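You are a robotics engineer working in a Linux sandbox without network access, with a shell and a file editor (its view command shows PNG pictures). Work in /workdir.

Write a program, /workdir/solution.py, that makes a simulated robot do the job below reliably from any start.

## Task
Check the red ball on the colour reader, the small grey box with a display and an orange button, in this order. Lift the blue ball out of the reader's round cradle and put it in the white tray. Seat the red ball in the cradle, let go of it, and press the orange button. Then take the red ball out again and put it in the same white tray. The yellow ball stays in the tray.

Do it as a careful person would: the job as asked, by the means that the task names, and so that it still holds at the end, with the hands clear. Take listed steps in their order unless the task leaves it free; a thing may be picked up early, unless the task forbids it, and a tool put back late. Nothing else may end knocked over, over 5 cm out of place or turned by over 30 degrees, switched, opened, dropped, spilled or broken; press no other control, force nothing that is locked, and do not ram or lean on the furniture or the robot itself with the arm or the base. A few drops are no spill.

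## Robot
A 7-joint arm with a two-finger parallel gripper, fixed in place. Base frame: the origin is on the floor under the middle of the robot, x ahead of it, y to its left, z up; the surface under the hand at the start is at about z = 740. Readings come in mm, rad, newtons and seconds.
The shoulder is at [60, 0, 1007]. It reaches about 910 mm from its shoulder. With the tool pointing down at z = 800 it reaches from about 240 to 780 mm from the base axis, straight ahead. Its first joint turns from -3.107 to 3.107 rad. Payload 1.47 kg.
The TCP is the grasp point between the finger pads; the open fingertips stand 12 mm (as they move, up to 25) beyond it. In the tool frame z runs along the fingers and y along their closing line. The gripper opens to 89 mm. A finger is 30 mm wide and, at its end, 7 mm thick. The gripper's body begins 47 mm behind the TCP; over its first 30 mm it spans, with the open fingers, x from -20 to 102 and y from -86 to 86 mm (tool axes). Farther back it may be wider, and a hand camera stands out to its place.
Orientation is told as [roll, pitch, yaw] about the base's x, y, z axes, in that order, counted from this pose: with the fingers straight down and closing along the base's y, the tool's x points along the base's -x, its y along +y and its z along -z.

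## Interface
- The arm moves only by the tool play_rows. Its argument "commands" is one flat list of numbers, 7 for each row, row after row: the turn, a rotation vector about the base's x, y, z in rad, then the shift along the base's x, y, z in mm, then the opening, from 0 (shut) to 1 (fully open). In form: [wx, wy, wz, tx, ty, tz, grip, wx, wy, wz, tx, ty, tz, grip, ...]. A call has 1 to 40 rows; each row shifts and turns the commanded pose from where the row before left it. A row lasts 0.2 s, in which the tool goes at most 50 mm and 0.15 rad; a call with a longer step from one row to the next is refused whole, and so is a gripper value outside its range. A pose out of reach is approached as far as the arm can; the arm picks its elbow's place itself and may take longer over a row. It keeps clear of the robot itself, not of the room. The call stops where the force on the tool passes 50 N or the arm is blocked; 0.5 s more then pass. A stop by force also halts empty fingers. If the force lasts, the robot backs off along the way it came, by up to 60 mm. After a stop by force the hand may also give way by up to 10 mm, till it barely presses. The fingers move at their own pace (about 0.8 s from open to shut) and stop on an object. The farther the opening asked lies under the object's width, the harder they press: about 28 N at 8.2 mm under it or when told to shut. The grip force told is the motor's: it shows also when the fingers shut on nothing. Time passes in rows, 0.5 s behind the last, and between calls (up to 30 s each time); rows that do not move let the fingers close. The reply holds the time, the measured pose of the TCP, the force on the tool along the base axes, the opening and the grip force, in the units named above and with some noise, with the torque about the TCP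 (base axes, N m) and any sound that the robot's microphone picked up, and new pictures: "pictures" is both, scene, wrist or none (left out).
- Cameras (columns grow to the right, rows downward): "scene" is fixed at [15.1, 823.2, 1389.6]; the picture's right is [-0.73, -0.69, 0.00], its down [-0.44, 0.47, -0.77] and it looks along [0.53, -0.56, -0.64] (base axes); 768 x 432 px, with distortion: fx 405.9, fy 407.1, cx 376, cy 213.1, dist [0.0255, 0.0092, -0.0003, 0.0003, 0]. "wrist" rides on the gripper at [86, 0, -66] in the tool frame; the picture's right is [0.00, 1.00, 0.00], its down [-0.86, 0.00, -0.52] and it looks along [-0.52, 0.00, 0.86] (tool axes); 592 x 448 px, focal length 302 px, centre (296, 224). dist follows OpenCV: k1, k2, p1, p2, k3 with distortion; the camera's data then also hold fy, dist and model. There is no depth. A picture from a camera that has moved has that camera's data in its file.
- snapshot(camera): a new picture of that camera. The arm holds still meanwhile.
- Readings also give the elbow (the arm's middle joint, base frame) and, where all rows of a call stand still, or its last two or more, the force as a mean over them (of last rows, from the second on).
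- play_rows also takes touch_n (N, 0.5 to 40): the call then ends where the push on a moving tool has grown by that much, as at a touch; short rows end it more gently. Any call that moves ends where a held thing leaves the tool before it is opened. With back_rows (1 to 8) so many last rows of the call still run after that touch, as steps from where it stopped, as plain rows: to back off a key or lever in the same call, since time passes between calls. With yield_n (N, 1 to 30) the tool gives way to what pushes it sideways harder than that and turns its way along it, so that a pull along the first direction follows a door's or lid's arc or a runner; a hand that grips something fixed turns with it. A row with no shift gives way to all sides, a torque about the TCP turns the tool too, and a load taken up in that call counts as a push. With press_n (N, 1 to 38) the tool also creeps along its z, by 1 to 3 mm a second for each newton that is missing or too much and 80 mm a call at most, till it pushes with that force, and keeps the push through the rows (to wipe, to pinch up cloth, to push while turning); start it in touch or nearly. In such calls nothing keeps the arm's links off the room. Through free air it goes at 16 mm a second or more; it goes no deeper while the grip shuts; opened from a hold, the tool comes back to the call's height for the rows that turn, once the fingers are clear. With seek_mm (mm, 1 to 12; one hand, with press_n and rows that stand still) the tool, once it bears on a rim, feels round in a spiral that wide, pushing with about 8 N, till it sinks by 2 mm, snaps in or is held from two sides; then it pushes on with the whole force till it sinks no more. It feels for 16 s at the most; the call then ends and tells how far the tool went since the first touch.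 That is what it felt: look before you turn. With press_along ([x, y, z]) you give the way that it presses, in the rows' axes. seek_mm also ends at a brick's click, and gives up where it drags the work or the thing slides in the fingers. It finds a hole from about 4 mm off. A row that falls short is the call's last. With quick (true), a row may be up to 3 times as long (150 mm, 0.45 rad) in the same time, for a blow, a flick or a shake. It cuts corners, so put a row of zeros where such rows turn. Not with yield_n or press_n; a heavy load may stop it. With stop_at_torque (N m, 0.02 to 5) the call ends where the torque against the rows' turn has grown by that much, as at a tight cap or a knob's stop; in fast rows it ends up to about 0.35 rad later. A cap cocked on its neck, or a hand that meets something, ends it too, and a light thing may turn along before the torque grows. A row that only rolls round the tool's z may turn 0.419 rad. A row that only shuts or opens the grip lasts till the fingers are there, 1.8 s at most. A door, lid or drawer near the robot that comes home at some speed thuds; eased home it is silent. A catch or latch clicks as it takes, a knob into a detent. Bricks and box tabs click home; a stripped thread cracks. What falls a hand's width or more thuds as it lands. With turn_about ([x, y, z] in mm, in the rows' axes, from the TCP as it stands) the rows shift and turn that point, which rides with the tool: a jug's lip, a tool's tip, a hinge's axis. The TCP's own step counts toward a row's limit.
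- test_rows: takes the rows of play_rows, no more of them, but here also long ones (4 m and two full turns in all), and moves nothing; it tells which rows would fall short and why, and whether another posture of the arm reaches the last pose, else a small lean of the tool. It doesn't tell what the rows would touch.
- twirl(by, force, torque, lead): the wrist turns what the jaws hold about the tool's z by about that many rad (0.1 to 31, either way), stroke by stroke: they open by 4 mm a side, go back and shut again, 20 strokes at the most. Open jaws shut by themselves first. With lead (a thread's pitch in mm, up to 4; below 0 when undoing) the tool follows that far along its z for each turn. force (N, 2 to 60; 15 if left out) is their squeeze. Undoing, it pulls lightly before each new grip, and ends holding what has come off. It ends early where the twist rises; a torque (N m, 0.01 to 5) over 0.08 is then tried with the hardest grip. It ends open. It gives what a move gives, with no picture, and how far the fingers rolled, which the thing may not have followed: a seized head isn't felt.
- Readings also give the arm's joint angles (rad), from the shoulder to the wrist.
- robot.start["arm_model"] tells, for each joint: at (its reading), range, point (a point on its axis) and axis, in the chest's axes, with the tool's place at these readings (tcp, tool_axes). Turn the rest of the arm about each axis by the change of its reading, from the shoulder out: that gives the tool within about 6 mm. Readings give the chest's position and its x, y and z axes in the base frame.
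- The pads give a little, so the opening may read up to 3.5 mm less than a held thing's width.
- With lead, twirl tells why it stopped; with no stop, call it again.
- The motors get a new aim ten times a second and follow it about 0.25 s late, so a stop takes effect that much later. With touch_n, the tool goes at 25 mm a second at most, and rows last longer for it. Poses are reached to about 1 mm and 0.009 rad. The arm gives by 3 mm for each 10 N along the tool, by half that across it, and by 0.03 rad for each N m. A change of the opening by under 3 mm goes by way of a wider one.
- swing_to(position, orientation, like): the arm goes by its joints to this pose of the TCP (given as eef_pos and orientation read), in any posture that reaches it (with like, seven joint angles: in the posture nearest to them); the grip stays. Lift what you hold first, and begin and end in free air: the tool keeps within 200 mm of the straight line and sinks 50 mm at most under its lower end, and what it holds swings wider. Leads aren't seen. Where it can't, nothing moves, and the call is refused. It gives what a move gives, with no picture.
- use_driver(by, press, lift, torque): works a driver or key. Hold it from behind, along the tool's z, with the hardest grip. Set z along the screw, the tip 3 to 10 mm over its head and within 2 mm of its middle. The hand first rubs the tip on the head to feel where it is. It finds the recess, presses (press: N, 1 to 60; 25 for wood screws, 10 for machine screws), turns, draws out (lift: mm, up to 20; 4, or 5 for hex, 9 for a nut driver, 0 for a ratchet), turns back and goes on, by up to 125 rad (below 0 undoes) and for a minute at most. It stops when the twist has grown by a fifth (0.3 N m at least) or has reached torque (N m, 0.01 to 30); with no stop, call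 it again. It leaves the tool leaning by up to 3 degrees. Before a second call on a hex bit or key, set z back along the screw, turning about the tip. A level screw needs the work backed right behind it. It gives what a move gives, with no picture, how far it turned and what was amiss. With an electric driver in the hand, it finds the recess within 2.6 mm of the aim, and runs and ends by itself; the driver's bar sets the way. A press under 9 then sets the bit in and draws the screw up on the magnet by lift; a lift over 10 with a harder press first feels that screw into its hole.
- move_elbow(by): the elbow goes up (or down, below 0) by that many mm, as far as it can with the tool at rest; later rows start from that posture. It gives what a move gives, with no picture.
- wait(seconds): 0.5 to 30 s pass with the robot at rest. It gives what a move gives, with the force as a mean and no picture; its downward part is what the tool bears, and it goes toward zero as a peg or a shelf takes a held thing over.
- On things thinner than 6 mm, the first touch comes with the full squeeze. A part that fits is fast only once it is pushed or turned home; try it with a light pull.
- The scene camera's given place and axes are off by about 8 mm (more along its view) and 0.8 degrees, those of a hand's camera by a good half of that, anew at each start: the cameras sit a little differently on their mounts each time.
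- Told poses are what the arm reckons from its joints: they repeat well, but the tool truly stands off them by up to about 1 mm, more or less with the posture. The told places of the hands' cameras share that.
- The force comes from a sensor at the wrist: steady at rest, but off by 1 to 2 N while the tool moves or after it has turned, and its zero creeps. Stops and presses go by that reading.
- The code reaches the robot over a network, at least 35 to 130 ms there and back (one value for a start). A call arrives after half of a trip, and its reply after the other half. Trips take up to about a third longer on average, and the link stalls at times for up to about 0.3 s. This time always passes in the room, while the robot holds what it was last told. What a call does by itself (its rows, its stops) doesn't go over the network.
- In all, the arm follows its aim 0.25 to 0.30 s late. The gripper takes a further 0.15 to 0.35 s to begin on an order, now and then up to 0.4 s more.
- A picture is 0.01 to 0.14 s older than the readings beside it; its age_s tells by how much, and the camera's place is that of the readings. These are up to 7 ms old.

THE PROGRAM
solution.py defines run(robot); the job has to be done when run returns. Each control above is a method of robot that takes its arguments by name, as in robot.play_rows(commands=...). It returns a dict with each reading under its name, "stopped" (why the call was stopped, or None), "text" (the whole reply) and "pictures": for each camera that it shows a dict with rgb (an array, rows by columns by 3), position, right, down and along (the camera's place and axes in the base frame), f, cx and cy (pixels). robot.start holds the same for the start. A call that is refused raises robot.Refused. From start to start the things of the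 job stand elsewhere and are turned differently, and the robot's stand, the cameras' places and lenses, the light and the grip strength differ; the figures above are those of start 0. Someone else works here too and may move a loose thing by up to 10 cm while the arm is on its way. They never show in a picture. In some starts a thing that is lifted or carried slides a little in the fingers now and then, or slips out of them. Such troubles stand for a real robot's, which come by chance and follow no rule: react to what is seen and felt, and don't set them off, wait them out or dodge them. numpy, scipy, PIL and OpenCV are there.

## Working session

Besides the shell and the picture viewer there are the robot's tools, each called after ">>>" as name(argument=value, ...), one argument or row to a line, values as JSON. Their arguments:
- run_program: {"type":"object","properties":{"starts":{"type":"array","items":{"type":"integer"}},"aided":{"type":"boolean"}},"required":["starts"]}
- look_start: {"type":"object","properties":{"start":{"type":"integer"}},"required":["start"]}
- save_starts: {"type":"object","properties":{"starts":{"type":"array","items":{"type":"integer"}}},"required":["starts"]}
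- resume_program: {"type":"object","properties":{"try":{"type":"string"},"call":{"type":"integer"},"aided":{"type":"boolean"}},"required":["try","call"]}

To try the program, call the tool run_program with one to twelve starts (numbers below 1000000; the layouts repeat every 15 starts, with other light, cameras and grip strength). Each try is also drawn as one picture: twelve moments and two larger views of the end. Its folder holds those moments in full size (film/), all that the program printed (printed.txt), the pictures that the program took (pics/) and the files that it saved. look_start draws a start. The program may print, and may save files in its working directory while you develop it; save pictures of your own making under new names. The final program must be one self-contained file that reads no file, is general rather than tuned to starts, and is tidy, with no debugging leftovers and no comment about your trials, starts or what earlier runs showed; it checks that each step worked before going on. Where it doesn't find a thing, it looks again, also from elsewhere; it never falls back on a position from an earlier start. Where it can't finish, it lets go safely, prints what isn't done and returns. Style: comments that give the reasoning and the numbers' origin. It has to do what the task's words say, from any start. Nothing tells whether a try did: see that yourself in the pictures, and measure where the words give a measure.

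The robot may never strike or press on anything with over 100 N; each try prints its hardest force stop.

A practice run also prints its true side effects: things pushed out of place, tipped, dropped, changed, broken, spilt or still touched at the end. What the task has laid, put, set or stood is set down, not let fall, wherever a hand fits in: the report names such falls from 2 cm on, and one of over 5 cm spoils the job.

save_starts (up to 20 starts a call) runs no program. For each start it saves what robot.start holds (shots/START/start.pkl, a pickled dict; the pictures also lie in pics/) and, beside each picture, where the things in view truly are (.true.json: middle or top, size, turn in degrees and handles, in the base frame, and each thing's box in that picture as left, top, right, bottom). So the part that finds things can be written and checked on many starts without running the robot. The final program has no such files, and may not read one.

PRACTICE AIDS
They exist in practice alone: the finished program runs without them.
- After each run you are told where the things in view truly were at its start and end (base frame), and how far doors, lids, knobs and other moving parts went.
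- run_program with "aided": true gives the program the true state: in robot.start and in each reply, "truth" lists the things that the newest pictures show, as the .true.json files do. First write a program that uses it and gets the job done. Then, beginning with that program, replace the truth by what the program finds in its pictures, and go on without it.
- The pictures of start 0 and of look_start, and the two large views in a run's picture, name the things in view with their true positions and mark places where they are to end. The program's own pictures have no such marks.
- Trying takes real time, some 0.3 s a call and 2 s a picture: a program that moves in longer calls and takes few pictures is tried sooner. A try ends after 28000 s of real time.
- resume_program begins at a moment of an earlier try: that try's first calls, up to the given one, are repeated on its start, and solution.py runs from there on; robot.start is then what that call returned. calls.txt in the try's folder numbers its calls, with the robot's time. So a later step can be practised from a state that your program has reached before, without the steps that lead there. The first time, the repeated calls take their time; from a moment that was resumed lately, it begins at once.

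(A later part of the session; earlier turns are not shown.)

>>> run_program(
  starts=[1007,2007,2008,2009,2010,2011,2012,2013,2014,2015,2016,2017],
)

```text
start 1007: the program ran to its end; ended at 113 s after 63 calls; force stops 0; side effects: none; picture: runs/020_start1007/film.png
truly, at the start (base frame, mm): blue ball middle [516.0, 262.0, 788.0], turned -45.0 degrees; balls tray top [415.0, 526.0, 743.0], turned -41.0 degrees; red ball middle [663.0, 143.0, 766.0], turned -45.0 degrees; colour reader cradle top [516.0, 262.0, 762.0], turned -45.0 degrees; read button middle [492.0, 193.0, 764.0], slid to -0.0 (shut 0.0, open 2.0); main keyboard first control key middle [641.0, -23.0, 757.0], slid to -0.0 (shut 0.0, open 4.0); main keyboard first shift key middle [658.0, -11.0, 757.0], slid to -0.0 (shut 0.0, open 4.0); main keyboard caps lock key middle [663.0, 8.0, 757.0], slid to -0.0 (shut 0.0, open 4.0); main keyboard first system key middle [662.0, -34.0, 757.0], slid to -0.0 (shut 0.0, open 4.0); main keyboard tab key middle [670.0, 26.0, 757.0], slid to -0.0 (shut 0.0, open 4.0); main keyboard grave key middle [676.0, 45.0, 757.0], slid to -0.0 (shut 0.0, open 4.0); main keyboard letter a key middle [686.0, -4.0, 757.0], slid to -0.0 (shut 0.0, open 4.0); main keyboard letter z key middle [685.0, -26.0, 757.0], slid to -0.0 (shut 0.0, open 4.0); main keyboard first alt key middle [682.0, -46.0, 757.0], slid to -0.0 (shut 0.0, open 4.0); colour reader middle [507.0, 253.0, 777.0], turned -45.0 degrees; main keyboard letter q key middle [691.0, 15.0, 757.0], slid to -0.0 (shut 0.0, open 4.0)
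truly, at the end (base frame, mm): blue ball middle [410.0, 512.0, 770.0], turned -63.0 degrees; balls tray top [415.0, 526.0, 743.0], turned -41.0 degrees; red ball middle [371.0, 564.0, 770.0], turned -68.0 degrees; colour reader cradle top [516.0, 262.0, 762.0], turned -45.0 degrees; read button middle [492.0, 193.0, 764.0], slid to -0.0 (shut 0.0, open 2.0); yellow ball middle [476.0, 495.0, 770.0], turned -41.0 degrees; balls tray middle [415.0, 526.0, 757.0], turned -41.0 degrees; spare keyboard tab key middle [649.0, 688.0, 847.0], slid to -0.0 (shut 0.0, open 4.0); spare keyboard caps lock key middle [645.0, 682.0, 829.0], slid to -0.0 (shut 0.0, open 4.0); spare keyboard letter q key middle [664.0, 669.0, 847.0], slid to -0.0 (shut 0.0, open 4.0); spare keyboard letter a key middle [661.0, 662.0, 829.0], slid to -0.0 (shut 0.0, open 4.0); spare keyboard first shift key middle [643.0, 675.0, 811.0], slid to -0.0 (shut 0.0, open 4.0); colour reader middle [507.0, 253.0, 777.0], turned -45.0 degrees; spare keyboard letter w key middle [675.0, 654.0, 847.0], slid to -0.0 (shut 0.0, open 4.0); spare keyboard letter s key middle [673.0, 646.0, 829.0], slid to -0.0 (shut 0.0, open 4.0); spare keyboard first control key middle [632.0, 678.0, 794.0], slid to -0.0 (shut 0.0, open 4.0)
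truly, parts that move: read button slides from 0 (shut) to 2 (open) mm: -0 at the start, -0 to 1.5 on the way, -0 at the end; main keyboard first control key slides from 0 (shut) to 4 (open) mm: -0 at the start, -0 to -0 on the way, -0 at the end; main keyboard first shift key slides from 0 (shut) to 4 (open) mm: -0 at the start, -0 to -0 on the way, -0 at the end; main keyboard caps lock key slides from 0 (shut) to 4 (open) mm: -0 at the start, -0 to -0 on the way, -0 at the end; main keyboard first system key slides from 0 (shut) to 4 (open) mm: -0 at the start, -0 to -0 on the way, -0 at the end; main keyboard tab key slides from 0 (shut) to 4 (open) mm: -0 at the start, -0 to -0 on the way, -0 at the end; main keyboard grave key slides from 0 (shut) to 4 (open) mm: -0 at the start, -0 to -0 on the way, -0 at the end; main keyboard letter a key slides from 0 (shut) to 4 (open) mm: -0 at the start, -0 to -0 on the way, -0 at the end
The reader shows RED.
Done: the red ball was checked and lies in the tray with the blue and the yellow one.

start 2007: the program ran to its end; ended at 110 s after 59 calls; force stops 0; side effects: none; picture: runs/020_start2007/film.png
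truly, at the start (base frame, mm): blue ball middle [587.0, 262.0, 788.0], turned -45.0 degrees; balls tray top [285.0, 540.0, 743.0], turned -165.0 degrees; red ball middle [734.0, 143.0, 766.0], turned -45.0 degrees; colour reader cradle top [587.0, 262.0, 762.0], turned -45.0 degrees; read button middle [563.0, 193.0, 764.0], slid to -0.0 (shut 0.0, open 2.0); colour reader middle [578.0, 253.0, 777.0], turned -45.0 degrees; main keyboard first control key middle [711.0, -23.0, 757.0], slid to -0.0 (shut 0.0, open 4.0); main keyboard caps lock key middle [734.0, 8.0, 757.0], slid to -0.0 (shut 0.0, open 4.0); main keyboard tab key middle [741.0, 26.0, 757.0], slid to -0.0 (shut 0.0, open 4.0); main keyboard grave key middle [746.0, 45.0, 757.0], slid to -0.0 (shut 0.0, open 4.0); main keyboard first shift key middle [729.0, -11.0, 757.0], slid to -0.0 (shut 0.0, open 4.0); main keyboard escape key middle [759.0, 68.0, 757.0], slid to -0.0 (shut 0.0, open 4.0); main keyboard first system key middle [732.0, -34.0, 757.0], slid to -0.0 (shut 0.0, open 4.0); main keyboard digit one key middle [763.0, 36.0, 757.0], slid to -0.0 (shut 0.0, open 4.0); main keyboard letter q key middle [762.0, 15.0, 757.0], slid to -0.0 (shut 0.0, open 4.0); main keyboard letter a key middle [757.0, -4.0, 757.0], slid to -0.0 (shut 0.0, open 4.0)
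truly, at the end (base frame, mm): blue ball middle [278.0, 547.0, 770.0], turned -17.0 degrees; balls tray top [285.0, 540.0, 743.0], turned -165.0 degrees; red ball middle [344.0, 554.0, 770.0], turned -8.0 degrees; colour reader cradle top [587.0, 262.0, 762.0], turned -45.0 degrees; read button middle [563.0, 193.0, 764.0], slid to -0.0 (shut 0.0, open 2.0); yellow ball middle [226.0, 506.0, 770.0], turned -165.0 degrees; balls tray middle [285.0, 540.0, 757.0], turned -165.0 degrees; colour reader middle [578.0, 253.0, 777.0], turned -45.0 degrees
truly, parts that move: read button slides from 0 (shut) to 2 (open) mm: -0 at the start, -0 to 1.6 on the way, -0 at the end; main keyboard first control key slides from 0 (shut) to 4 (open) mm: -0 at the start, -0 to -0 on the way, -0 at the end; main keyboard caps lock key slides from 0 (shut) to 4 (open) mm: -0 at the start, -0 to -0 on the way, -0 at the end; main keyboard tab key slides from 0 (shut) to 4 (open) mm: -0 at the start, -0 to -0 on the way, -0 at the end; main keyboard grave key slides from 0 (shut) to 4 (open) mm: -0 at the start, -0 to -0 on the way, -0 at the end; main keyboard first shift key slides from 0 (shut) to 4 (open) mm: -0 at the start, -0 to -0 on the way, -0 at the end; main keyboard escape key slides from 0 (shut) to 4 (open) mm: -0 at the start, -0 to -0 on the way, -0 at the end; main keyboard first system key slides from 0 (shut) to 4 (open) mm: -0 at the start, -0 to -0 on the way, -0 at the end
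The reader shows RED.
Done: the red ball was checked and lies in the tray with the blue and the yellow one.

start 2008: the program ran to its end; ended at 103 s after 59 calls; force stops 0; side effects: none; picture: runs/020_start2008/film.png
truly, at the start (base frame, mm): blue ball middle [516.0, 262.0, 788.0], turned -45.0 degrees; balls tray top [369.0, 464.0, 743.0], turned -124.0 degrees; red ball middle [663.0, 143.0, 766.0], turned -45.0 degrees; colour reader cradle top [516.0, 262.0, 762.0], turned -45.0 degrees; read button middle [492.0, 193.0, 764.0], slid to -0.0 (shut 0.0, open 2.0); yellow ball middle [347.0, 399.0, 770.0], turned -124.0 degrees; balls tray middle [369.0, 464.0, 757.0], turned -124.0 degrees
truly, at the end (base frame, mm): blue ball middle [363.0, 462.0, 770.0], turned 15.0 degrees; balls tray top [369.0, 464.0, 743.0], turned -124.0 degrees; red ball middle [403.0, 514.0, 770.0], turned -72.0 degrees; colour reader cradle top [516.0, 262.0, 762.0], turned -45.0 degrees; read button middle [492.0, 193.0, 764.0], slid to -0.0 (shut 0.0, open 2.0); yellow ball middle [347.0, 400.0, 770.0], turned -124.0 degrees; balls tray middle [369.0, 464.0, 757.0], turned -124.0 degrees; colour reader middle [508.0, 253.0, 777.0], turned -45.0 degrees; link lead second plug middle [244.0, 759.0, 744.0], turned -152.0 degrees; spare mouse middle [699.0, 443.0, 758.0], turned -129.0 degrees; spare keyboard letter a key middle [661.0, 662.0, 829.0], slid to -0.0 (shut 0.0, open 4.0); spare keyboard first shift key middle [643.0, 675.0, 811.0], slid to -0.0 (shut 0.0, open 4.0); spare keyboard caps lock key middle [645.0, 682.0, 829.0], slid to -0.0 (shut 0.0, open 4.0); spare keyboard letter z key middle [662.0, 650.0, 811.0], slid to -0.0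 (shut 0.0, open 4.0); spare keyboard letter q key middle [664.0, 669.0, 847.0], slid to -0.0 (shut 0.0, open 4.0); spare keyboard letter s key middle [673.0, 646.0, 829.0], slid to -0.0 (shut 0.0, open 4.0)
truly, parts that move: read button slides from 0 (shut) to 2 (open) mm: -0 at the start, -0 to 1.5 on the way, -0 at the end; spare mouse second button slides from 0 (shut) to 1 (open) mm: -0 at the start, -0 to -0 on the way, -0 at the end; main keyboard escape key slides from 0 (shut) to 4 (open) mm: -0 at the start, -0 to -0 on the way, -0 at the end; spare mouse wheel turns from 0 (shut) to 360 (open) degrees: -0 at the start, -0 to -0 on the way, -0 at the end; main keyboard grave key slides from 0 (shut) to 4 (open) mm: -0 at the start, -0 to -0 on the way, -0 at the end; spare mouse main button slides from 0 (shut) to 1 (open) mm: -0 at the start, -0 to -0 on the way, -0 at the end; main keyboard tab key slides from 0 (shut) to 4 (open) mm: -0 at the start, -0 to -0 on the way, -0 at the end; spare monitor screen turns from 0 (shut) to 14 (open) degrees: -0 at the start, -0 to -0 on the way, -0 at the end
The reader shows RED.
Done: the red ball was checked and lies in the tray with the blue and the yellow one.

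start 2009: the program ran to its end; ended at 103 s after 60 calls; force stops 0; side effects: none; picture: runs/020_start2009/film.png
truly, at the start (base frame, mm): blue ball middle [622.0, 297.0, 788.0], turned -45.0 degrees; balls tray top [384.0, 490.0, 743.0], turned -139.0 degrees; red ball middle [769.0, 178.0, 766.0], turned -45.0 degrees; colour reader cradle top [622.0, 297.0, 762.0], turned -45.0 degrees; read button middle [598.0, 228.0, 764.0], slid to -0.0 (shut 0.0, open 2.0); yellow ball middle [346.0, 433.0, 770.0], turned -139.0 degrees; balls tray middle [384.0, 490.0, 757.0], turned -139.0 degrees
truly, at the end (base frame, mm): blue ball middle [381.0, 487.0, 770.0], turned -45.0 degrees; balls tray top [384.0, 490.0, 743.0], turned -139.0 degrees; red ball middle [428.0, 528.0, 770.0], turned 7.0 degrees; colour reader cradle top [623.0, 298.0, 762.0], turned -45.0 degrees; read button middle [599.0, 228.0, 764.0], slid to -0.0 (shut 0.0, open 2.0); yellow ball middle [346.0, 433.0, 770.0], turned -139.0 degrees; balls tray middle [384.0, 490.0, 757.0], turned -139.0 degrees; colour reader middle [614.0, 289.0, 777.0], turned -45.0 degrees
truly, parts that move: read button slides from 0 (shut) to 2 (open) mm: -0 at the start, -0 to 1.6 on the way, -0 at the end; spare mouse second button slides from 0 (shut) to 1 (open) mm: -0 at the start, -0 to -0 on the way, -0 at the end; main keyboard escape key slides from 0 (shut) to 4 (open) mm: -0 at the start, -0 to -0 on the way, -0 at the end; main keyboard grave key slides from 0 (shut) to 4 (open) mm: -0 at the start, -0 to -0 on the way, -0 at the end; main keyboard tab key slides from 0 (shut) to 4 (open) mm: -0 at the start, -0 to -0 on the way, -0 at the end; main keyboard digit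 one key slides from 0 (shut) to 4 (open) mm: -0 at the start, -0 to -0 on the way, -0 at the end; main keyboard function one key slides from 0 (shut) to 4 (open) mm: -0 at the start, -0 to -0 on the way, -0 at the end; main keyboard caps lock key slides from 0 (shut) to 4 (open) mm: -0 at the start, -0 to -0 on the way, -0 at the end
The reader shows RED.
Done: the red ball was checked and lies in the tray with the blue and the yellow one.

start 2010: the program ran to its end; ended at 104 s after 59 calls; force stops 0; side effects: none; picture: runs/020_start2010/film.png
truly, at the start (base frame, mm): blue ball middle [551.0, 297.0, 788.0], turned -45.0 degrees; balls tray top [416.0, 586.0, 743.0], turned -80.0 degrees; red ball middle [699.0, 178.0, 766.0], turned -45.0 degrees; colour reader cradle top [551.0, 297.0, 762.0], turned -45.0 degrees; read button middle [527.0, 228.0, 764.0], slid to -0.0 (shut 0.0, open 2.0); main keyboard first control key middle [676.0, 13.0, 757.0], slid to -0.0 (shut 0.0, open 4.0); main keyboard first shift key middle [694.0, 25.0, 757.0], slid to -0.0 (shut 0.0, open 4.0); main keyboard caps lock key middle [699.0, 44.0, 757.0], slid to -0.0 (shut 0.0, open 4.0); main keyboard first system key middle [697.0, 1.0, 757.0], slid to -0.0 (shut 0.0, open 4.0); main keyboard tab key middle [706.0, 61.0, 757.0], slid to -0.0 (shut 0.0, open 4.0); colour reader middle [543.0, 288.0, 777.0], turned -45.0 degrees; main keyboard grave key middle [711.0, 80.0, 757.0], slid to -0.0 (shut 0.0, open 4.0); main keyboard letter a key middle [722.0, 31.0, 757.0], slid to -0.0 (shut 0.0, open 4.0); main keyboard letter z key middle [721.0, 10.0, 757.0], slid to -0.0 (shut 0.0, open 4.0); main keyboard letter q key middle [727.0, 50.0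, 757.0], slid to -0.0 (shut 0.0, open 4.0); main keyboard escape key middle [724.0, 104.0, 757.0], slid to -0.0 (shut 0.0, open 4.0)
truly, at the end (base frame, mm): blue ball middle [398.0, 577.0, 770.0], turned -95.0 degrees; balls tray top [416.0, 586.0, 743.0], turned -80.0 degrees; red ball middle [407.0, 644.0, 770.0], turned 57.0 degrees; colour reader cradle top [552.0, 297.0, 762.0], turned -45.0 degrees; read button middle [528.0, 228.0, 764.0], slid to -0.0 (shut 0.0, open 2.0); yellow ball middle [445.0, 524.0, 770.0], turned -80.0 degrees; balls tray middle [416.0, 586.0, 757.0], turned -80.0 degrees; spare keyboard tab key middle [685.0, 724.0, 847.0], slid to -0.0 (shut 0.0, open 4.0); spare keyboard grave key middle [687.0, 731.0, 865.0], slid to -0.0 (shut 0.0, open 4.0); spare keyboard caps lock key middle [681.0, 718.0, 829.0], slid to -0.0 (shut 0.0, open 4.0); spare keyboard first shift key middle [679.0, 710.0, 811.0], slid to -0.0 (shut 0.0, open 4.0); spare keyboard digit one key middle [698.0, 716.0, 865.0], slid to -0.0 (shut 0.0, open 4.0); spare keyboard escape key middle [694.0, 737.0, 890.0], slid to -0.0 (shut 0.0, open 4.0); spare keyboard first control key middle [668.0, 714.0, 794.0], slid to -0.0 (shut 0.0, open 4.0); spare keyboard letter q key middle [699.0, 705.0, 847.0], slid to -0.0 (shut 0.0, open 4.0); spare keyboard letter a key middle [697.0, 697.0, 829.0], slid to -0.0 (shut 0.0, open 4.0)
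truly, parts that move: read button slides from 0 (shut) to 2 (open) mm: -0 at the start, -0 to 1.5 on the way, -0 at the end; main keyboard first control key slides from 0 (shut) to 4 (open) mm: -0 at the start, -0 to -0 on the way, -0 at the end; main keyboard first shift key slides from 0 (shut) to 4 (open) mm: -0 at the start, -0 to -0 on the way, -0 at the end; main keyboard caps lock key slides from 0 (shut) to 4 (open) mm: -0 at the start, -0 to -0 on the way, -0 at the end; main keyboard first system key slides from 0 (shut) to 4 (open) mm: -0 at the start, -0 to -0 on the way, -0 at the end; main keyboard tab key slides from 0 (shut) to 4 (open) mm: -0 at the start, -0 to -0 on the way, -0 at the end; main keyboard grave key slides from 0 (shut) to 4 (open) mm: -0 at the start, -0 to -0 on the way, -0 at the end; main keyboard letter a key slides from 0 (shut) to 4 (open) mm: -0 at the start, -0 to -0 on the way, -0 at the end
The reader shows RED.
Done: the red ball was checked and lies in the tray with the blue and the yellow one.

start 2011: the program ran to its end; ended at 102 s after 59 calls; force stops 0; side effects: none; picture: runs/020_start2011/film.png
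truly, at the start (base frame, mm): blue ball middle [587.0, 333.0, 788.0], turned -45.0 degrees; balls tray top [514.0, 534.0, 743.0], turned -110.0 degrees; red ball middle [734.0, 213.0, 766.0], turned -45.0 degrees; colour reader cradle top [587.0, 333.0, 762.0], turned -45.0 degrees; read button middle [563.0, 263.0, 764.0], slid to -0.0 (shut 0.0, open 2.0); main keyboard first control key middle [711.0, 48.0, 757.0], slid to -0.0 (shut 0.0, open 4.0); main keyboard first system key middle [732.0, 37.0, 757.0], slid to -0.0 (shut 0.0, open 4.0); main keyboard first shift key middle [729.0, 60.0, 757.0], slid to -0.0 (shut 0.0, open 4.0); main keyboard caps lock key middle [734.0, 79.0, 757.0], slid to -0.0 (shut 0.0, open 4.0); main keyboard first alt key middle [753.0, 25.0, 757.0], slid to -0.0 (shut 0.0, open 4.0); main keyboard letter z key middle [756.0, 45.0, 757.0], slid to -0.0 (shut 0.0, open 4.0); main keyboard tab key middle [741.0, 97.0, 757.0], slid to -0.0 (shut 0.0, open 4.0); main keyboard letter a key middle [757.0, 66.0, 757.0], slid to -0.0 (shut 0.0, open 4.0); main keyboard grave key middle [746.0, 116.0, 757.0], slid to -0.0 (shut 0.0, open 4.0); main keyboard letter x key middle [773.0, 36.0, 757.0], slid to -0.0 (shut 0.0, open 4.0); main keyboard letter q key middle [762.0, 85.0, 757.0], slid to -0.0 (shut 0.0, open 4.0)
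truly, at the end (base frame, mm): blue ball middle [511.0, 530.0, 770.0], turned -35.0 degrees; balls tray top [514.0, 534.0, 743.0], turned -110.0 degrees; red ball middle [534.0, 591.0, 770.0], turned 49.0 degrees; colour reader cradle top [587.0, 333.0, 762.0], turned -45.0 degrees; read button middle [563.0, 263.0, 764.0], slid to -0.0 (shut 0.0, open 2.0); yellow ball middle [508.0, 466.0, 770.0], turned -110.0 degrees; balls tray middle [514.0, 534.0, 757.0], turned -110.0 degrees; colour reader middle [578.0, 324.0, 777.0], turned -45.0 degrees; spare mouse middle [770.0, 513.0, 758.0], turned -129.0 degrees; spare keyboard letter d key middle [755.0, 702.0, 829.0], slid to -0.0 (shut 0.0, open 4.0); spare keyboard letter w key middle [746.0, 725.0, 847.0], slid to -0.0 (shut 0.0, open 4.0); spare keyboard letter s key middle [744.0, 717.0, 829.0], slid to -0.0 (shut 0.0, open 4.0); spare mouse second button middle [782.0, 485.0, 764.0], slid to -0.0 (shut 0.0, open 1.0); spare keyboard letter f key middle [767.0, 687.0, 829.0], slid to -0.0 (shut 0.0, open 4.0); spare keyboard letter x key middle [744.0, 706.0, 811.0], slid to -0.0 (shut 0.0, open 4.0); spare keyboard letter a key middle [732.0, 732.0, 829.0], slid to -0.0 (shut 0.0, open 4.0)
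truly, parts that move: read button slides from 0 (shut) to 2 (open) mm: -0 at the start, -0 to 1.7 on the way, -0 at the end; main keyboard first control key slides from 0 (shut) to 4 (open) mm: -0 at the start, -0 to -0 on the way, -0 at the end; main keyboard first system key slides from 0 (shut) to 4 (open) mm: -0 at the start, -0 to -0 on the way, -0 at the end; main keyboard first shift key slides from 0 (shut) to 4 (open) mm: -0 at the start, -0 to -0 on the way, -0 at the end; main keyboard caps lock key slides from 0 (shut) to 4 (open) mm: -0 at the start, -0 to -0 on the way, -0 at the end; main keyboard first alt key slides from 0 (shut) to 4 (open) mm: -0 at the start, -0 to -0 on the way, -0 at the end; main keyboard letter z key slides from 0 (shut) to 4 (open) mm: -0 at the start, -0 to -0 on the way, -0 at the end; main keyboard tab key slides from 0 (shut) to 4 (open) mm: -0 at the start, -0 to -0 on the way, -0 at the end
The reader shows RED.
Done: the red ball was checked and lies in the tray with the blue and the yellow one.

start 2012: the program ran to its end; ended at 104 s after 59 calls; force stops 0; side effects: none; picture: runs/020_start2012/film.png
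truly, at the start (base frame, mm): blue ball middle [516.0, 262.0, 788.0], turned -45.0 degrees; balls tray top [415.0, 526.0, 743.0], turned -41.0 degrees; red ball middle [663.0, 143.0, 766.0], turned -45.0 degrees; colour reader cradle top [516.0, 262.0, 762.0], turned -45.0 degrees; read button middle [492.0, 193.0, 764.0], slid to -0.0 (shut 0.0, open 2.0); colour reader middle [507.0, 253.0, 777.0], turned -45.0 degrees; main keyboard first control key middle [641.0, -23.0, 757.0], slid to -0.0 (shut 0.0, open 4.0); main keyboard grave key middle [676.0, 45.0, 757.0], slid to -0.0 (shut 0.0, open 4.0); main keyboard tab key middle [670.0, 26.0, 757.0], slid to -0.0 (shut 0.0, open 4.0); main keyboard caps lock key middle [663.0, 8.0, 757.0], slid to -0.0 (shut 0.0, open 4.0); main keyboard first shift key middle [658.0, -11.0, 757.0], slid to -0.0 (shut 0.0, open 4.0); main keyboard escape key middle [688.0, 68.0, 757.0], slid to -0.0 (shut 0.0, open 4.0); main keyboard digit one key middle [692.0, 36.0, 757.0], slid to -0.0 (shut 0.0, open 4.0); main keyboard first system key middle [662.0, -34.0, 757.0], slid to -0.0 (shut 0.0, open 4.0); main keyboard letter q key middle [691.0, 15.0, 757.0], slid to -0.0 (shut 0.0, open 4.0); main keyboard letter a key middle [686.0, -4.0, 757.0], slid to -0.0 (shut 0.0, open 4.0)
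truly, at the end (base frame, mm): blue ball middle [409.0, 513.0, 770.0], turned -62.0 degrees; balls tray top [415.0, 526.0, 743.0], turned -42.0 degrees; red ball middle [371.0, 566.0, 770.0], turned 86.0 degrees; colour reader cradle top [516.0, 262.0, 762.0], turned -45.0 degrees; read button middle [492.0, 193.0, 764.0], slid to -0.0 (shut 0.0, open 2.0); yellow ball middle [477.0, 496.0, 770.0], turned -42.0 degrees; balls tray middle [415.0, 526.0, 757.0], turned -42.0 degrees; spare keyboard tab key middle [649.0, 688.0, 847.0], slid to -0.0 (shut 0.0, open 4.0); spare keyboard grave key middle [651.0, 696.0, 865.0], slid to -0.0 (shut 0.0, open 4.0); spare keyboard caps lock key middle [645.0, 682.0, 829.0], slid to -0.0 (shut 0.0, open 4.0); spare keyboard digit one key middle [663.0, 681.0, 865.0], slid to -0.0 (shut 0.0, open 4.0); spare keyboard letter q key middle [664.0, 669.0, 847.0], slid to -0.0 (shut 0.0, open 4.0); colour reader middle [507.0, 253.0, 777.0], turned -45.0 degrees; spare keyboard letter a key middle [661.0, 662.0, 829.0], slid to -0.0 (shut 0.0, open 4.0); spare keyboard first shift key middle [643.0, 675.0, 811.0], slid to -0.0 (shut 0.0, open 4.0); spare keyboard digit two key middle [675.0, 666.0, 865.0], slid to -0.0 (shut 0.0, open 4.0)
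truly, parts that move: read button slides from 0 (shut) to 2 (open) mm: -0 at the start, -0 to 1.5 on the way, -0 at the end; main keyboard first control key slides from 0 (shut) to 4 (open) mm: -0 at the start, -0 to -0 on the way, -0 at the end; main keyboard grave key slides from 0 (shut) to 4 (open) mm: -0 at the start, -0 to -0 on the way, -0 at the end; main keyboard tab key slides from 0 (shut) to 4 (open) mm: -0 at the start, -0 to -0 on the way, -0 at the end; main keyboard caps lock key slides from 0 (shut) to 4 (open) mm: -0 at the start, -0 to -0 on the way, -0 at the end; main keyboard first shift key slides from 0 (shut) to 4 (open) mm: -0 at the start, -0 to -0 on the way, -0 at the end; main keyboard escape key slides from 0 (shut) to 4 (open) mm: -0 at the start, -0 to -0 on the way, -0 at the end; main keyboard digit one key slides from 0 (shut) to 4 (open) mm: -0 at the start, -0 to -0 on the way, -0 at the end
The reader shows RED.
Done: the red ball was checked and lies in the tray with the blue and the yellow one.

start 2013: the program ran to its end; ended at 104 s after 59 calls; force stops 0; side effects: none; picture: runs/020_start2013/film.png
truly, at the start (base frame, mm): blue ball middle [516.0, 333.0, 788.0], turned -45.0 degrees; balls tray top [463.0, 511.0, 743.0], turned -117.0 degrees; red ball middle [663.0, 213.0, 766.0], turned -45.0 degrees; colour reader cradle top [516.0, 333.0, 762.0], turned -45.0 degrees; read button middle [492.0, 263.0, 764.0], slid to -0.0 (shut 0.0, open 2.0); main keyboard first control key middle [641.0, 48.0, 757.0], slid to -0.0 (shut 0.0, open 4.0); main keyboard first shift key middle [658.0, 60.0, 757.0], slid to -0.0 (shut 0.0, open 4.0); main keyboard first system key middle [662.0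, 37.0, 757.0], slid to -0.0 (shut 0.0, open 4.0); main keyboard caps lock key middle [663.0, 79.0, 757.0], slid to -0.0 (shut 0.0, open 4.0); main keyboard tab key middle [670.0, 97.0, 757.0], slid to -0.0 (shut 0.0, open 4.0); main keyboard grave key middle [675.0, 116.0, 757.0], slid to -0.0 (shut 0.0, open 4.0); main keyboard first alt key middle [682.0, 25.0, 757.0], slid to -0.0 (shut 0.0, open 4.0); main keyboard letter z key middle [685.0, 45.0, 757.0], slid to -0.0 (shut 0.0, open 4.0); main keyboard letter a key middle [686.0, 66.0, 757.0], slid to -0.0 (shut 0.0, open 4.0); main keyboard letter q key middle [691.0, 85.0, 757.0], slid to -0.0 (shut 0.0, open 4.0); main keyboard digit one key middle [692.0, 106.0, 757.0], slid to -0.0 (shut 0.0, open 4.0)
truly, at the end (base frame, mm): blue ball middle [456.0, 509.0, 770.0], turned 18.0 degrees; balls tray top [463.0, 512.0, 743.0], turned -117.0 degrees; red ball middle [488.0, 564.0, 770.0], turned -137.0 degrees; colour reader cradle top [516.0, 333.0, 762.0], turned -45.0 degrees; read button middle [492.0, 263.0, 764.0], slid to -0.0 (shut 0.0, open 2.0); yellow ball middle [449.0, 445.0, 770.0], turned -117.0 degrees; balls tray middle [463.0, 512.0, 757.0], turned -117.0 degrees; colour reader middle [507.0, 324.0, 777.0], turned -45.0 degrees; spare mouse middle [699.0, 513.0, 758.0], turned -129.0 degrees; spare monitor screen middle [750.0, 585.0, 1083.0], turned to -0.0 degrees (shut 0.0, open 14.0); link lead second plug middle [244.0, 830.0, 744.0], turned -152.0 degrees
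truly, parts that move: read button slides from 0 (shut) to 2 (open) mm: -0 at the start, -0 to 1.5 on the way, -0 at the end; main keyboard first control key slides from 0 (shut) to 4 (open) mm: -0 at the start, -0 to -0 on the way, -0 at the end; main keyboard first shift key slides from 0 (shut) to 4 (open) mm: -0 at the start, -0 to -0 on the way, -0 at the end; main keyboard first system key slides from 0 (shut) to 4 (open) mm: -0 at the start, -0 to -0 on the way, -0 at the end; main keyboard caps lock key slides from 0 (shut) to 4 (open) mm: -0 at the start, -0 to -0 on the way, -0 at the end; main keyboard tab key slides from 0 (shut) to 4 (open) mm: -0 at the start, -0 to -0 on the way, -0 at the end; main keyboard grave key slides from 0 (shut) to 4 (open) mm: -0 at the start, -0 to -0 on the way, -0 at the end; main keyboard first alt key slides from 0 (shut) to 4 (open) mm: -0 at the start, -0 to -0 on the way, -0 at the end
The reader shows RED.
Done: the red ball was checked and lies in the tray with the blue and the yellow one.

start 2014: the program ran to its end; ended at 104 s after 59 calls; force stops 0; side effects: none; picture: runs/020_start2014/film.png
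truly, at the start (base frame, mm): blue ball middle [516.0, 262.0, 788.0], turned -45.0 degrees; balls tray top [437.0, 480.0, 743.0], turned -61.0 degrees; red ball middle [663.0, 143.0, 766.0], turned -45.0 degrees; colour reader cradle top [516.0, 262.0, 762.0], turned -45.0 degrees; read button middle [492.0, 193.0, 764.0], slid to -0.0 (shut 0.0, open 2.0); balls tray middle [437.0, 480.0, 757.0], turned -61.0 degrees; yellow ball middle [484.0, 431.0, 770.0], turned -61.0 degrees; colour reader middle [507.0, 253.0, 777.0], turned -45.0 degrees; link lead second plug middle [244.0, 759.0, 744.0], turned -152.0 degrees
truly, at the end (base frame, mm): blue ball middle [425.0, 469.0, 770.0], turned -84.0 degrees; balls tray top [437.0, 480.0, 743.0], turned -61.0 degrees; red ball middle [407.0, 532.0, 770.0], turned 75.0 degrees; colour reader cradle top [516.0, 262.0, 762.0], turned -45.0 degrees; read button middle [492.0, 193.0, 764.0], slid to -0.0 (shut 0.0, open 2.0); yellow ball middle [484.0, 431.0, 770.0], turned -61.0 degrees; balls tray middle [437.0, 480.0, 757.0], turned -61.0 degrees; colour reader middle [507.0, 253.0, 777.0], turned -45.0 degrees; spare keyboard letter z key middle [662.0, 650.0, 811.0], slid to -0.0 (shut 0.0, open 4.0); spare keyboard letter x key middle [673.0, 635.0, 811.0], slid to -0.0 (shut 0.0, open 4.0); spare keyboard letter c key middle [685.0, 620.0, 811.0], slid to -0.0 (shut 0.0, open 4.0); spare keyboard first shift key middle [643.0, 675.0, 811.0], slid to -0.0 (shut 0.0, open 4.0); spare mouse middle [699.0, 443.0, 758.0], turned -129.0 degrees; spare keyboard first alt key middle [661.0, 640.0, 794.0], slid to -0.0 (shut 0.0, open 4.0); spare keyboard first system key middle [647.0, 659.0, 794.0], slid to -0.0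 (shut 0.0, open 4.0); spare keyboard letter v key middle [697.0, 605.0, 811.0], slid to -0.0 (shut 0.0, open 4.0)
truly, parts that move: read button slides from 0 (shut) to 2 (open) mm: -0 at the start, -0 to 1.5 on the way, -0 at the end; spare mouse second button slides from 0 (shut) to 1 (open) mm: -0 at the start, -0 to -0 on the way, -0 at the end; main keyboard escape key slides from 0 (shut) to 4 (open) mm: -0 at the start, -0 to -0 on the way, -0 at the end; main keyboard grave key slides from 0 (shut) to 4 (open) mm: -0 at the start, -0 to -0 on the way, -0 at the end; spare mouse wheel turns from 0 (shut) to 360 (open) degrees: -0 at the start, -0 to -0 on the way, -0 at the end; spare mouse main button slides from 0 (shut) to 1 (open) mm: -0 at the start, -0 to -0 on the way, -0 at the end; main keyboard caps lock key slides from 0 (shut) to 4 (open) mm: -0 at the start, -0 to -0 on the way, -0 at the end; main keyboard tab key slides from 0 (shut) to 4 (open) mm: -0 at the start, -0 to -0 on the way, -0 at the end
The reader shows RED.
Done: the red ball was checked and lies in the tray with the blue and the yellow one.

start 2015: the program ran to its end; ended at 117 s after 64 calls; force stops 0; side effects: none; picture: runs/020_start2015/film.png
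truly, at the start (base frame, mm): blue ball middle [551.0, 368.0, 788.0], turned -45.0 degrees; balls tray top [370.0, 622.0, 743.0], turned -13.0 degrees; red ball middle [699.0, 249.0, 766.0], turned -45.0 degrees; colour reader cradle top [551.0, 368.0, 762.0], turned -45.0 degrees; read button middle [527.0, 299.0, 764.0], slid to -0.0 (shut 0.0, open 2.0); main keyboard first control key middle [676.0, 83.0, 757.0], slid to -0.0 (shut 0.0, open 4.0); main keyboard first shift key middle [694.0, 95.0, 757.0], slid to -0.0 (shut 0.0, open 4.0); main keyboard first system key middle [697.0, 72.0, 757.0], slid to -0.0 (shut 0.0, open 4.0); main keyboard caps lock key middle [699.0, 114.0, 757.0], slid to -0.0 (shut 0.0, open 4.0); main keyboard tab key middle [706.0, 132.0, 757.0], slid to -0.0 (shut 0.0, open 4.0)
truly, at the end (base frame, mm): blue ball middle [373.0, 615.0, 770.0], turned -47.0 degrees; balls tray top [370.0, 622.0, 743.0], turned -13.0 degrees; red ball middle [310.0, 635.0, 770.0], turned -40.0 degrees; colour reader cradle top [552.0, 368.0, 762.0], turned -45.0 degrees; read button middle [528.0, 299.0, 764.0], slid to -0.0 (shut 0.0, open 2.0); yellow ball middle [439.0, 626.0, 770.0], turned -13.0 degrees; balls tray middle [370.0, 622.0, 757.0], turned -13.0 degrees; link lead second plug middle [279.0, 866.0, 744.0], turned -152.0 degrees; colour reader middle [543.0, 359.0, 777.0], turned -45.0 degrees; spare keyboard caps lock key middle [681.0, 788.0, 829.0], slid to -0.0 (shut 0.0, open 4.0); spare keyboard tab key middle [685.0, 794.0, 847.0], slid to -0.0 (shut 0.0, open 4.0); spare keyboard first shift key middle [678.0, 781.0, 811.0], slid to -0.0 (shut 0.0, open 4.0); spare keyboard first control key middle [668.0, 784.0, 794.0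], slid to -0.0 (shut 0.0, open 4.0); spare keyboard letter q key middle [699.0, 775.0, 847.0], slid to -0.0 (shut 0.0, open 4.0); spare keyboard letter a key middle [697.0, 768.0, 829.0], slid to -0.0 (shut 0.0, open 4.0); spare keyboard first system key middle [682.0, 765.0, 794.0], slid to -0.0 (shut 0.0, open 4.0)
truly, parts that move: read button slides from 0 (shut) to 2 (open) mm: -0 at the start, -0 to 1.5 on the way, -0 at the end; main keyboard first control key slides from 0 (shut) to 4 (open) mm: -0 at the start, -0 to -0 on the way, -0 at the end; main keyboard first shift key slides from 0 (shut) to 4 (open) mm: -0 at the start, -0 to -0 on the way, -0 at the end; main keyboard first system key slides from 0 (shut) to 4 (open) mm: -0 at the start, -0 to -0 on the way, -0 at the end; main keyboard caps lock key slides from 0 (shut) to 4 (open) mm: -0 at the start, -0 to -0 on the way, -0 at the end; main keyboard tab key slides from 0 (shut) to 4 (open) mm: -0 at the start, -0 to -0 on the way, -0 at the end; spare mouse second button slides from 0 (shut) to 1 (open) mm: -0 at the start, -0 to -0 on the way, -0 at the end; spare mouse wheel turns from 0 (shut) to 360 (open) degrees: -0 at the start, -0 to -0 on the way, -0 at the end
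The reader shows RED.
Done: the red ball was checked and lies in the tray with the blue and the yellow one.

start 2016: the program ran to its end; ended at 103 s after 59 calls; force stops 0; side effects: none; picture: runs/020_start2016/film.png
truly, at the start (base frame, mm): blue ball middle [551.0, 297.0, 788.0], turned -45.0 degrees; balls tray top [428.0, 625.0, 743.0], turned -79.0 degrees; red ball middle [699.0, 178.0, 766.0], turned -45.0 degrees; colour reader cradle top [551.0, 297.0, 762.0], turned -45.0 degrees; read button middle [527.0, 228.0, 764.0], slid to -0.0 (shut 0.0, open 2.0); yellow ball middle [459.0, 564.0, 770.0], turned -79.0 degrees; colour reader middle [543.0, 288.0, 777.0], turned -45.0 degrees; balls tray middle [428.0, 625.0, 757.0], turned -79.0 degrees
truly, at the end (base frame, mm): blue ball middle [410.0, 616.0, 770.0], turned -94.0 degrees; balls tray top [428.0, 626.0, 743.0], turned -79.0 degrees; red ball middle [419.0, 678.0, 770.0], turned 66.0 degrees; colour reader cradle top [552.0, 298.0, 762.0], turned -45.0 degrees; read button middle [528.0, 228.0, 764.0], slid to -0.0 (shut 0.0, open 2.0); yellow ball middle [459.0, 564.0, 770.0], turned -79.0 degrees; balls tray middle [428.0, 626.0, 757.0], turned -79.0 degrees; spare keyboard grave key middle [687.0, 731.0, 865.0], slid to -0.0 (shut 0.0, open 4.0); spare keyboard tab key middle [685.0, 724.0, 847.0], slid to -0.0 (shut 0.0, open 4.0); spare keyboard escape key middle [694.0, 737.0, 890.0], slid to -0.0 (shut 0.0, open 4.0); spare keyboard caps lock key middle [681.0, 718.0, 829.0], slid to -0.0 (shut 0.0, open 4.0); spare keyboard digit one key middle [698.0, 716.0, 865.0], slid to -0.0 (shut 0.0, open 4.0); spare keyboard first shift key middle [679.0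, 710.0, 811.0], slid to -0.0 (shut 0.0, open 4.0); spare keyboard letter q key middle [699.0, 705.0, 847.0], slid to -0.0 (shut 0.0, open 4.0); spare keyboard first control key middle [668.0, 714.0, 794.0], slid to -0.0 (shut 0.0, open 4.0); spare keyboard letter a key middle [697.0, 697.0, 829.0], slid to -0.0 (shut 0.0, open 4.0)
truly, parts that move: read button slides from 0 (shut) to 2 (open) mm: -0 at the start, -0 to 1.5 on the way, -0 at the end; spare mouse second button slides from 0 (shut) to 1 (open) mm: -0 at the start, -0 to -0 on the way, -0 at the end; main keyboard escape key slides from 0 (shut) to 4 (open) mm: -0 at the start, -0 to -0 on the way, -0 at the end; main keyboard grave key slides from 0 (shut) to 4 (open) mm: -0 at the start, -0 to -0 on the way, -0 at the end; spare mouse main button slides from 0 (shut) to 1 (open) mm: -0 at the start, -0 to -0 on the way, -0 at the end; main keyboard tab key slides from 0 (shut) to 4 (open) mm: -0 at the start, -0 to -0 on the way, -0 at the end; main keyboard digit one key slides from 0 (shut) to 4 (open) mm: -0 at the start, -0 to -0 on the way, -0 at the end; main keyboard function one key slides from 0 (shut) to 4 (open) mm: -0 at the start, -0 to -0 on the way, -0 at the end
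The reader shows RED.
Done: the red ball was checked and lies in the tray with the blue and the yellow one.

start 2017: the program ran to its end; ended at 109 s after 59 calls; force stops 0; side effects: none; picture: runs/020_start2017/film.png
truly, at the start (base frame, mm): blue ball middle [551.0, 297.0, 788.0], turned -45.0 degrees; balls tray top [314.0, 521.0, 743.0], turned 168.0 degrees; red ball middle [699.0, 178.0, 766.0], turned -45.0 degrees; colour reader cradle top [551.0, 297.0, 762.0], turned -45.0 degrees; read button middle [527.0, 228.0, 764.0], slid to -0.0 (shut 0.0, open 2.0); yellow ball middle [245.0, 516.0, 770.0], turned 168.0 degrees; balls tray middle [314.0, 521.0, 757.0], turned 168.0 degrees
truly, at the end (base frame, mm): blue ball middle [309.0, 530.0, 770.0], turned -47.0 degrees; balls tray top [314.0, 521.0, 743.0], turned 168.0 degrees; red ball middle [370.0, 509.0, 770.0], turned -36.0 degrees; colour reader cradle top [552.0, 297.0, 762.0], turned -45.0 degrees; read button middle [528.0, 228.0, 764.0], slid to -0.0 (shut 0.0, open 2.0); yellow ball middle [245.0, 516.0, 770.0], turned 168.0 degrees; balls tray middle [314.0, 521.0, 757.0], turned 168.0 degrees; link lead second plug middle [280.0, 795.0, 744.0], turned -152.0 degrees; colour reader middle [543.0, 289.0, 777.0], turned -45.0 degrees
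truly, parts that move: read button slides from 0 (shut) to 2 (open) mm: -0 at the start, -0 to 1.5 on the way, -0 at the end; main keyboard escape key slides from 0 (shut) to 4 (open) mm: -0 at the start, -0 to -0 on the way, -0 at the end; spare mouse second button slides from 0 (shut) to 1 (open) mm: -0 at the start, -0 to -0 on the way, -0 at the end; spare mouse wheel turns from 0 (shut) to 360 (open) degrees: -0 at the start, -0 to -0 on the way, -0 at the end; spare mouse main button slides from 0 (shut) to 1 (open) mm: -0 at the start, -0 to -0 on the way, -0 at the end; main keyboard function one key slides from 0 (shut) to 4 (open) mm: -0 at the start, -0 to -0 on the way, -0 at the end; spare monitor volume knob turns from 0 (shut) to 240 (open) degrees: 0 at the start, 0 to 0 on the way, 0 at the end; spare monitor power button slides from 0 (shut) to 1 (open) mm: -0 at the start, -0 to -0 on the way, -0 at the end
The reader shows RED.
Done: the red ball was checked and lies in the tray with the blue and the yellow one.
```

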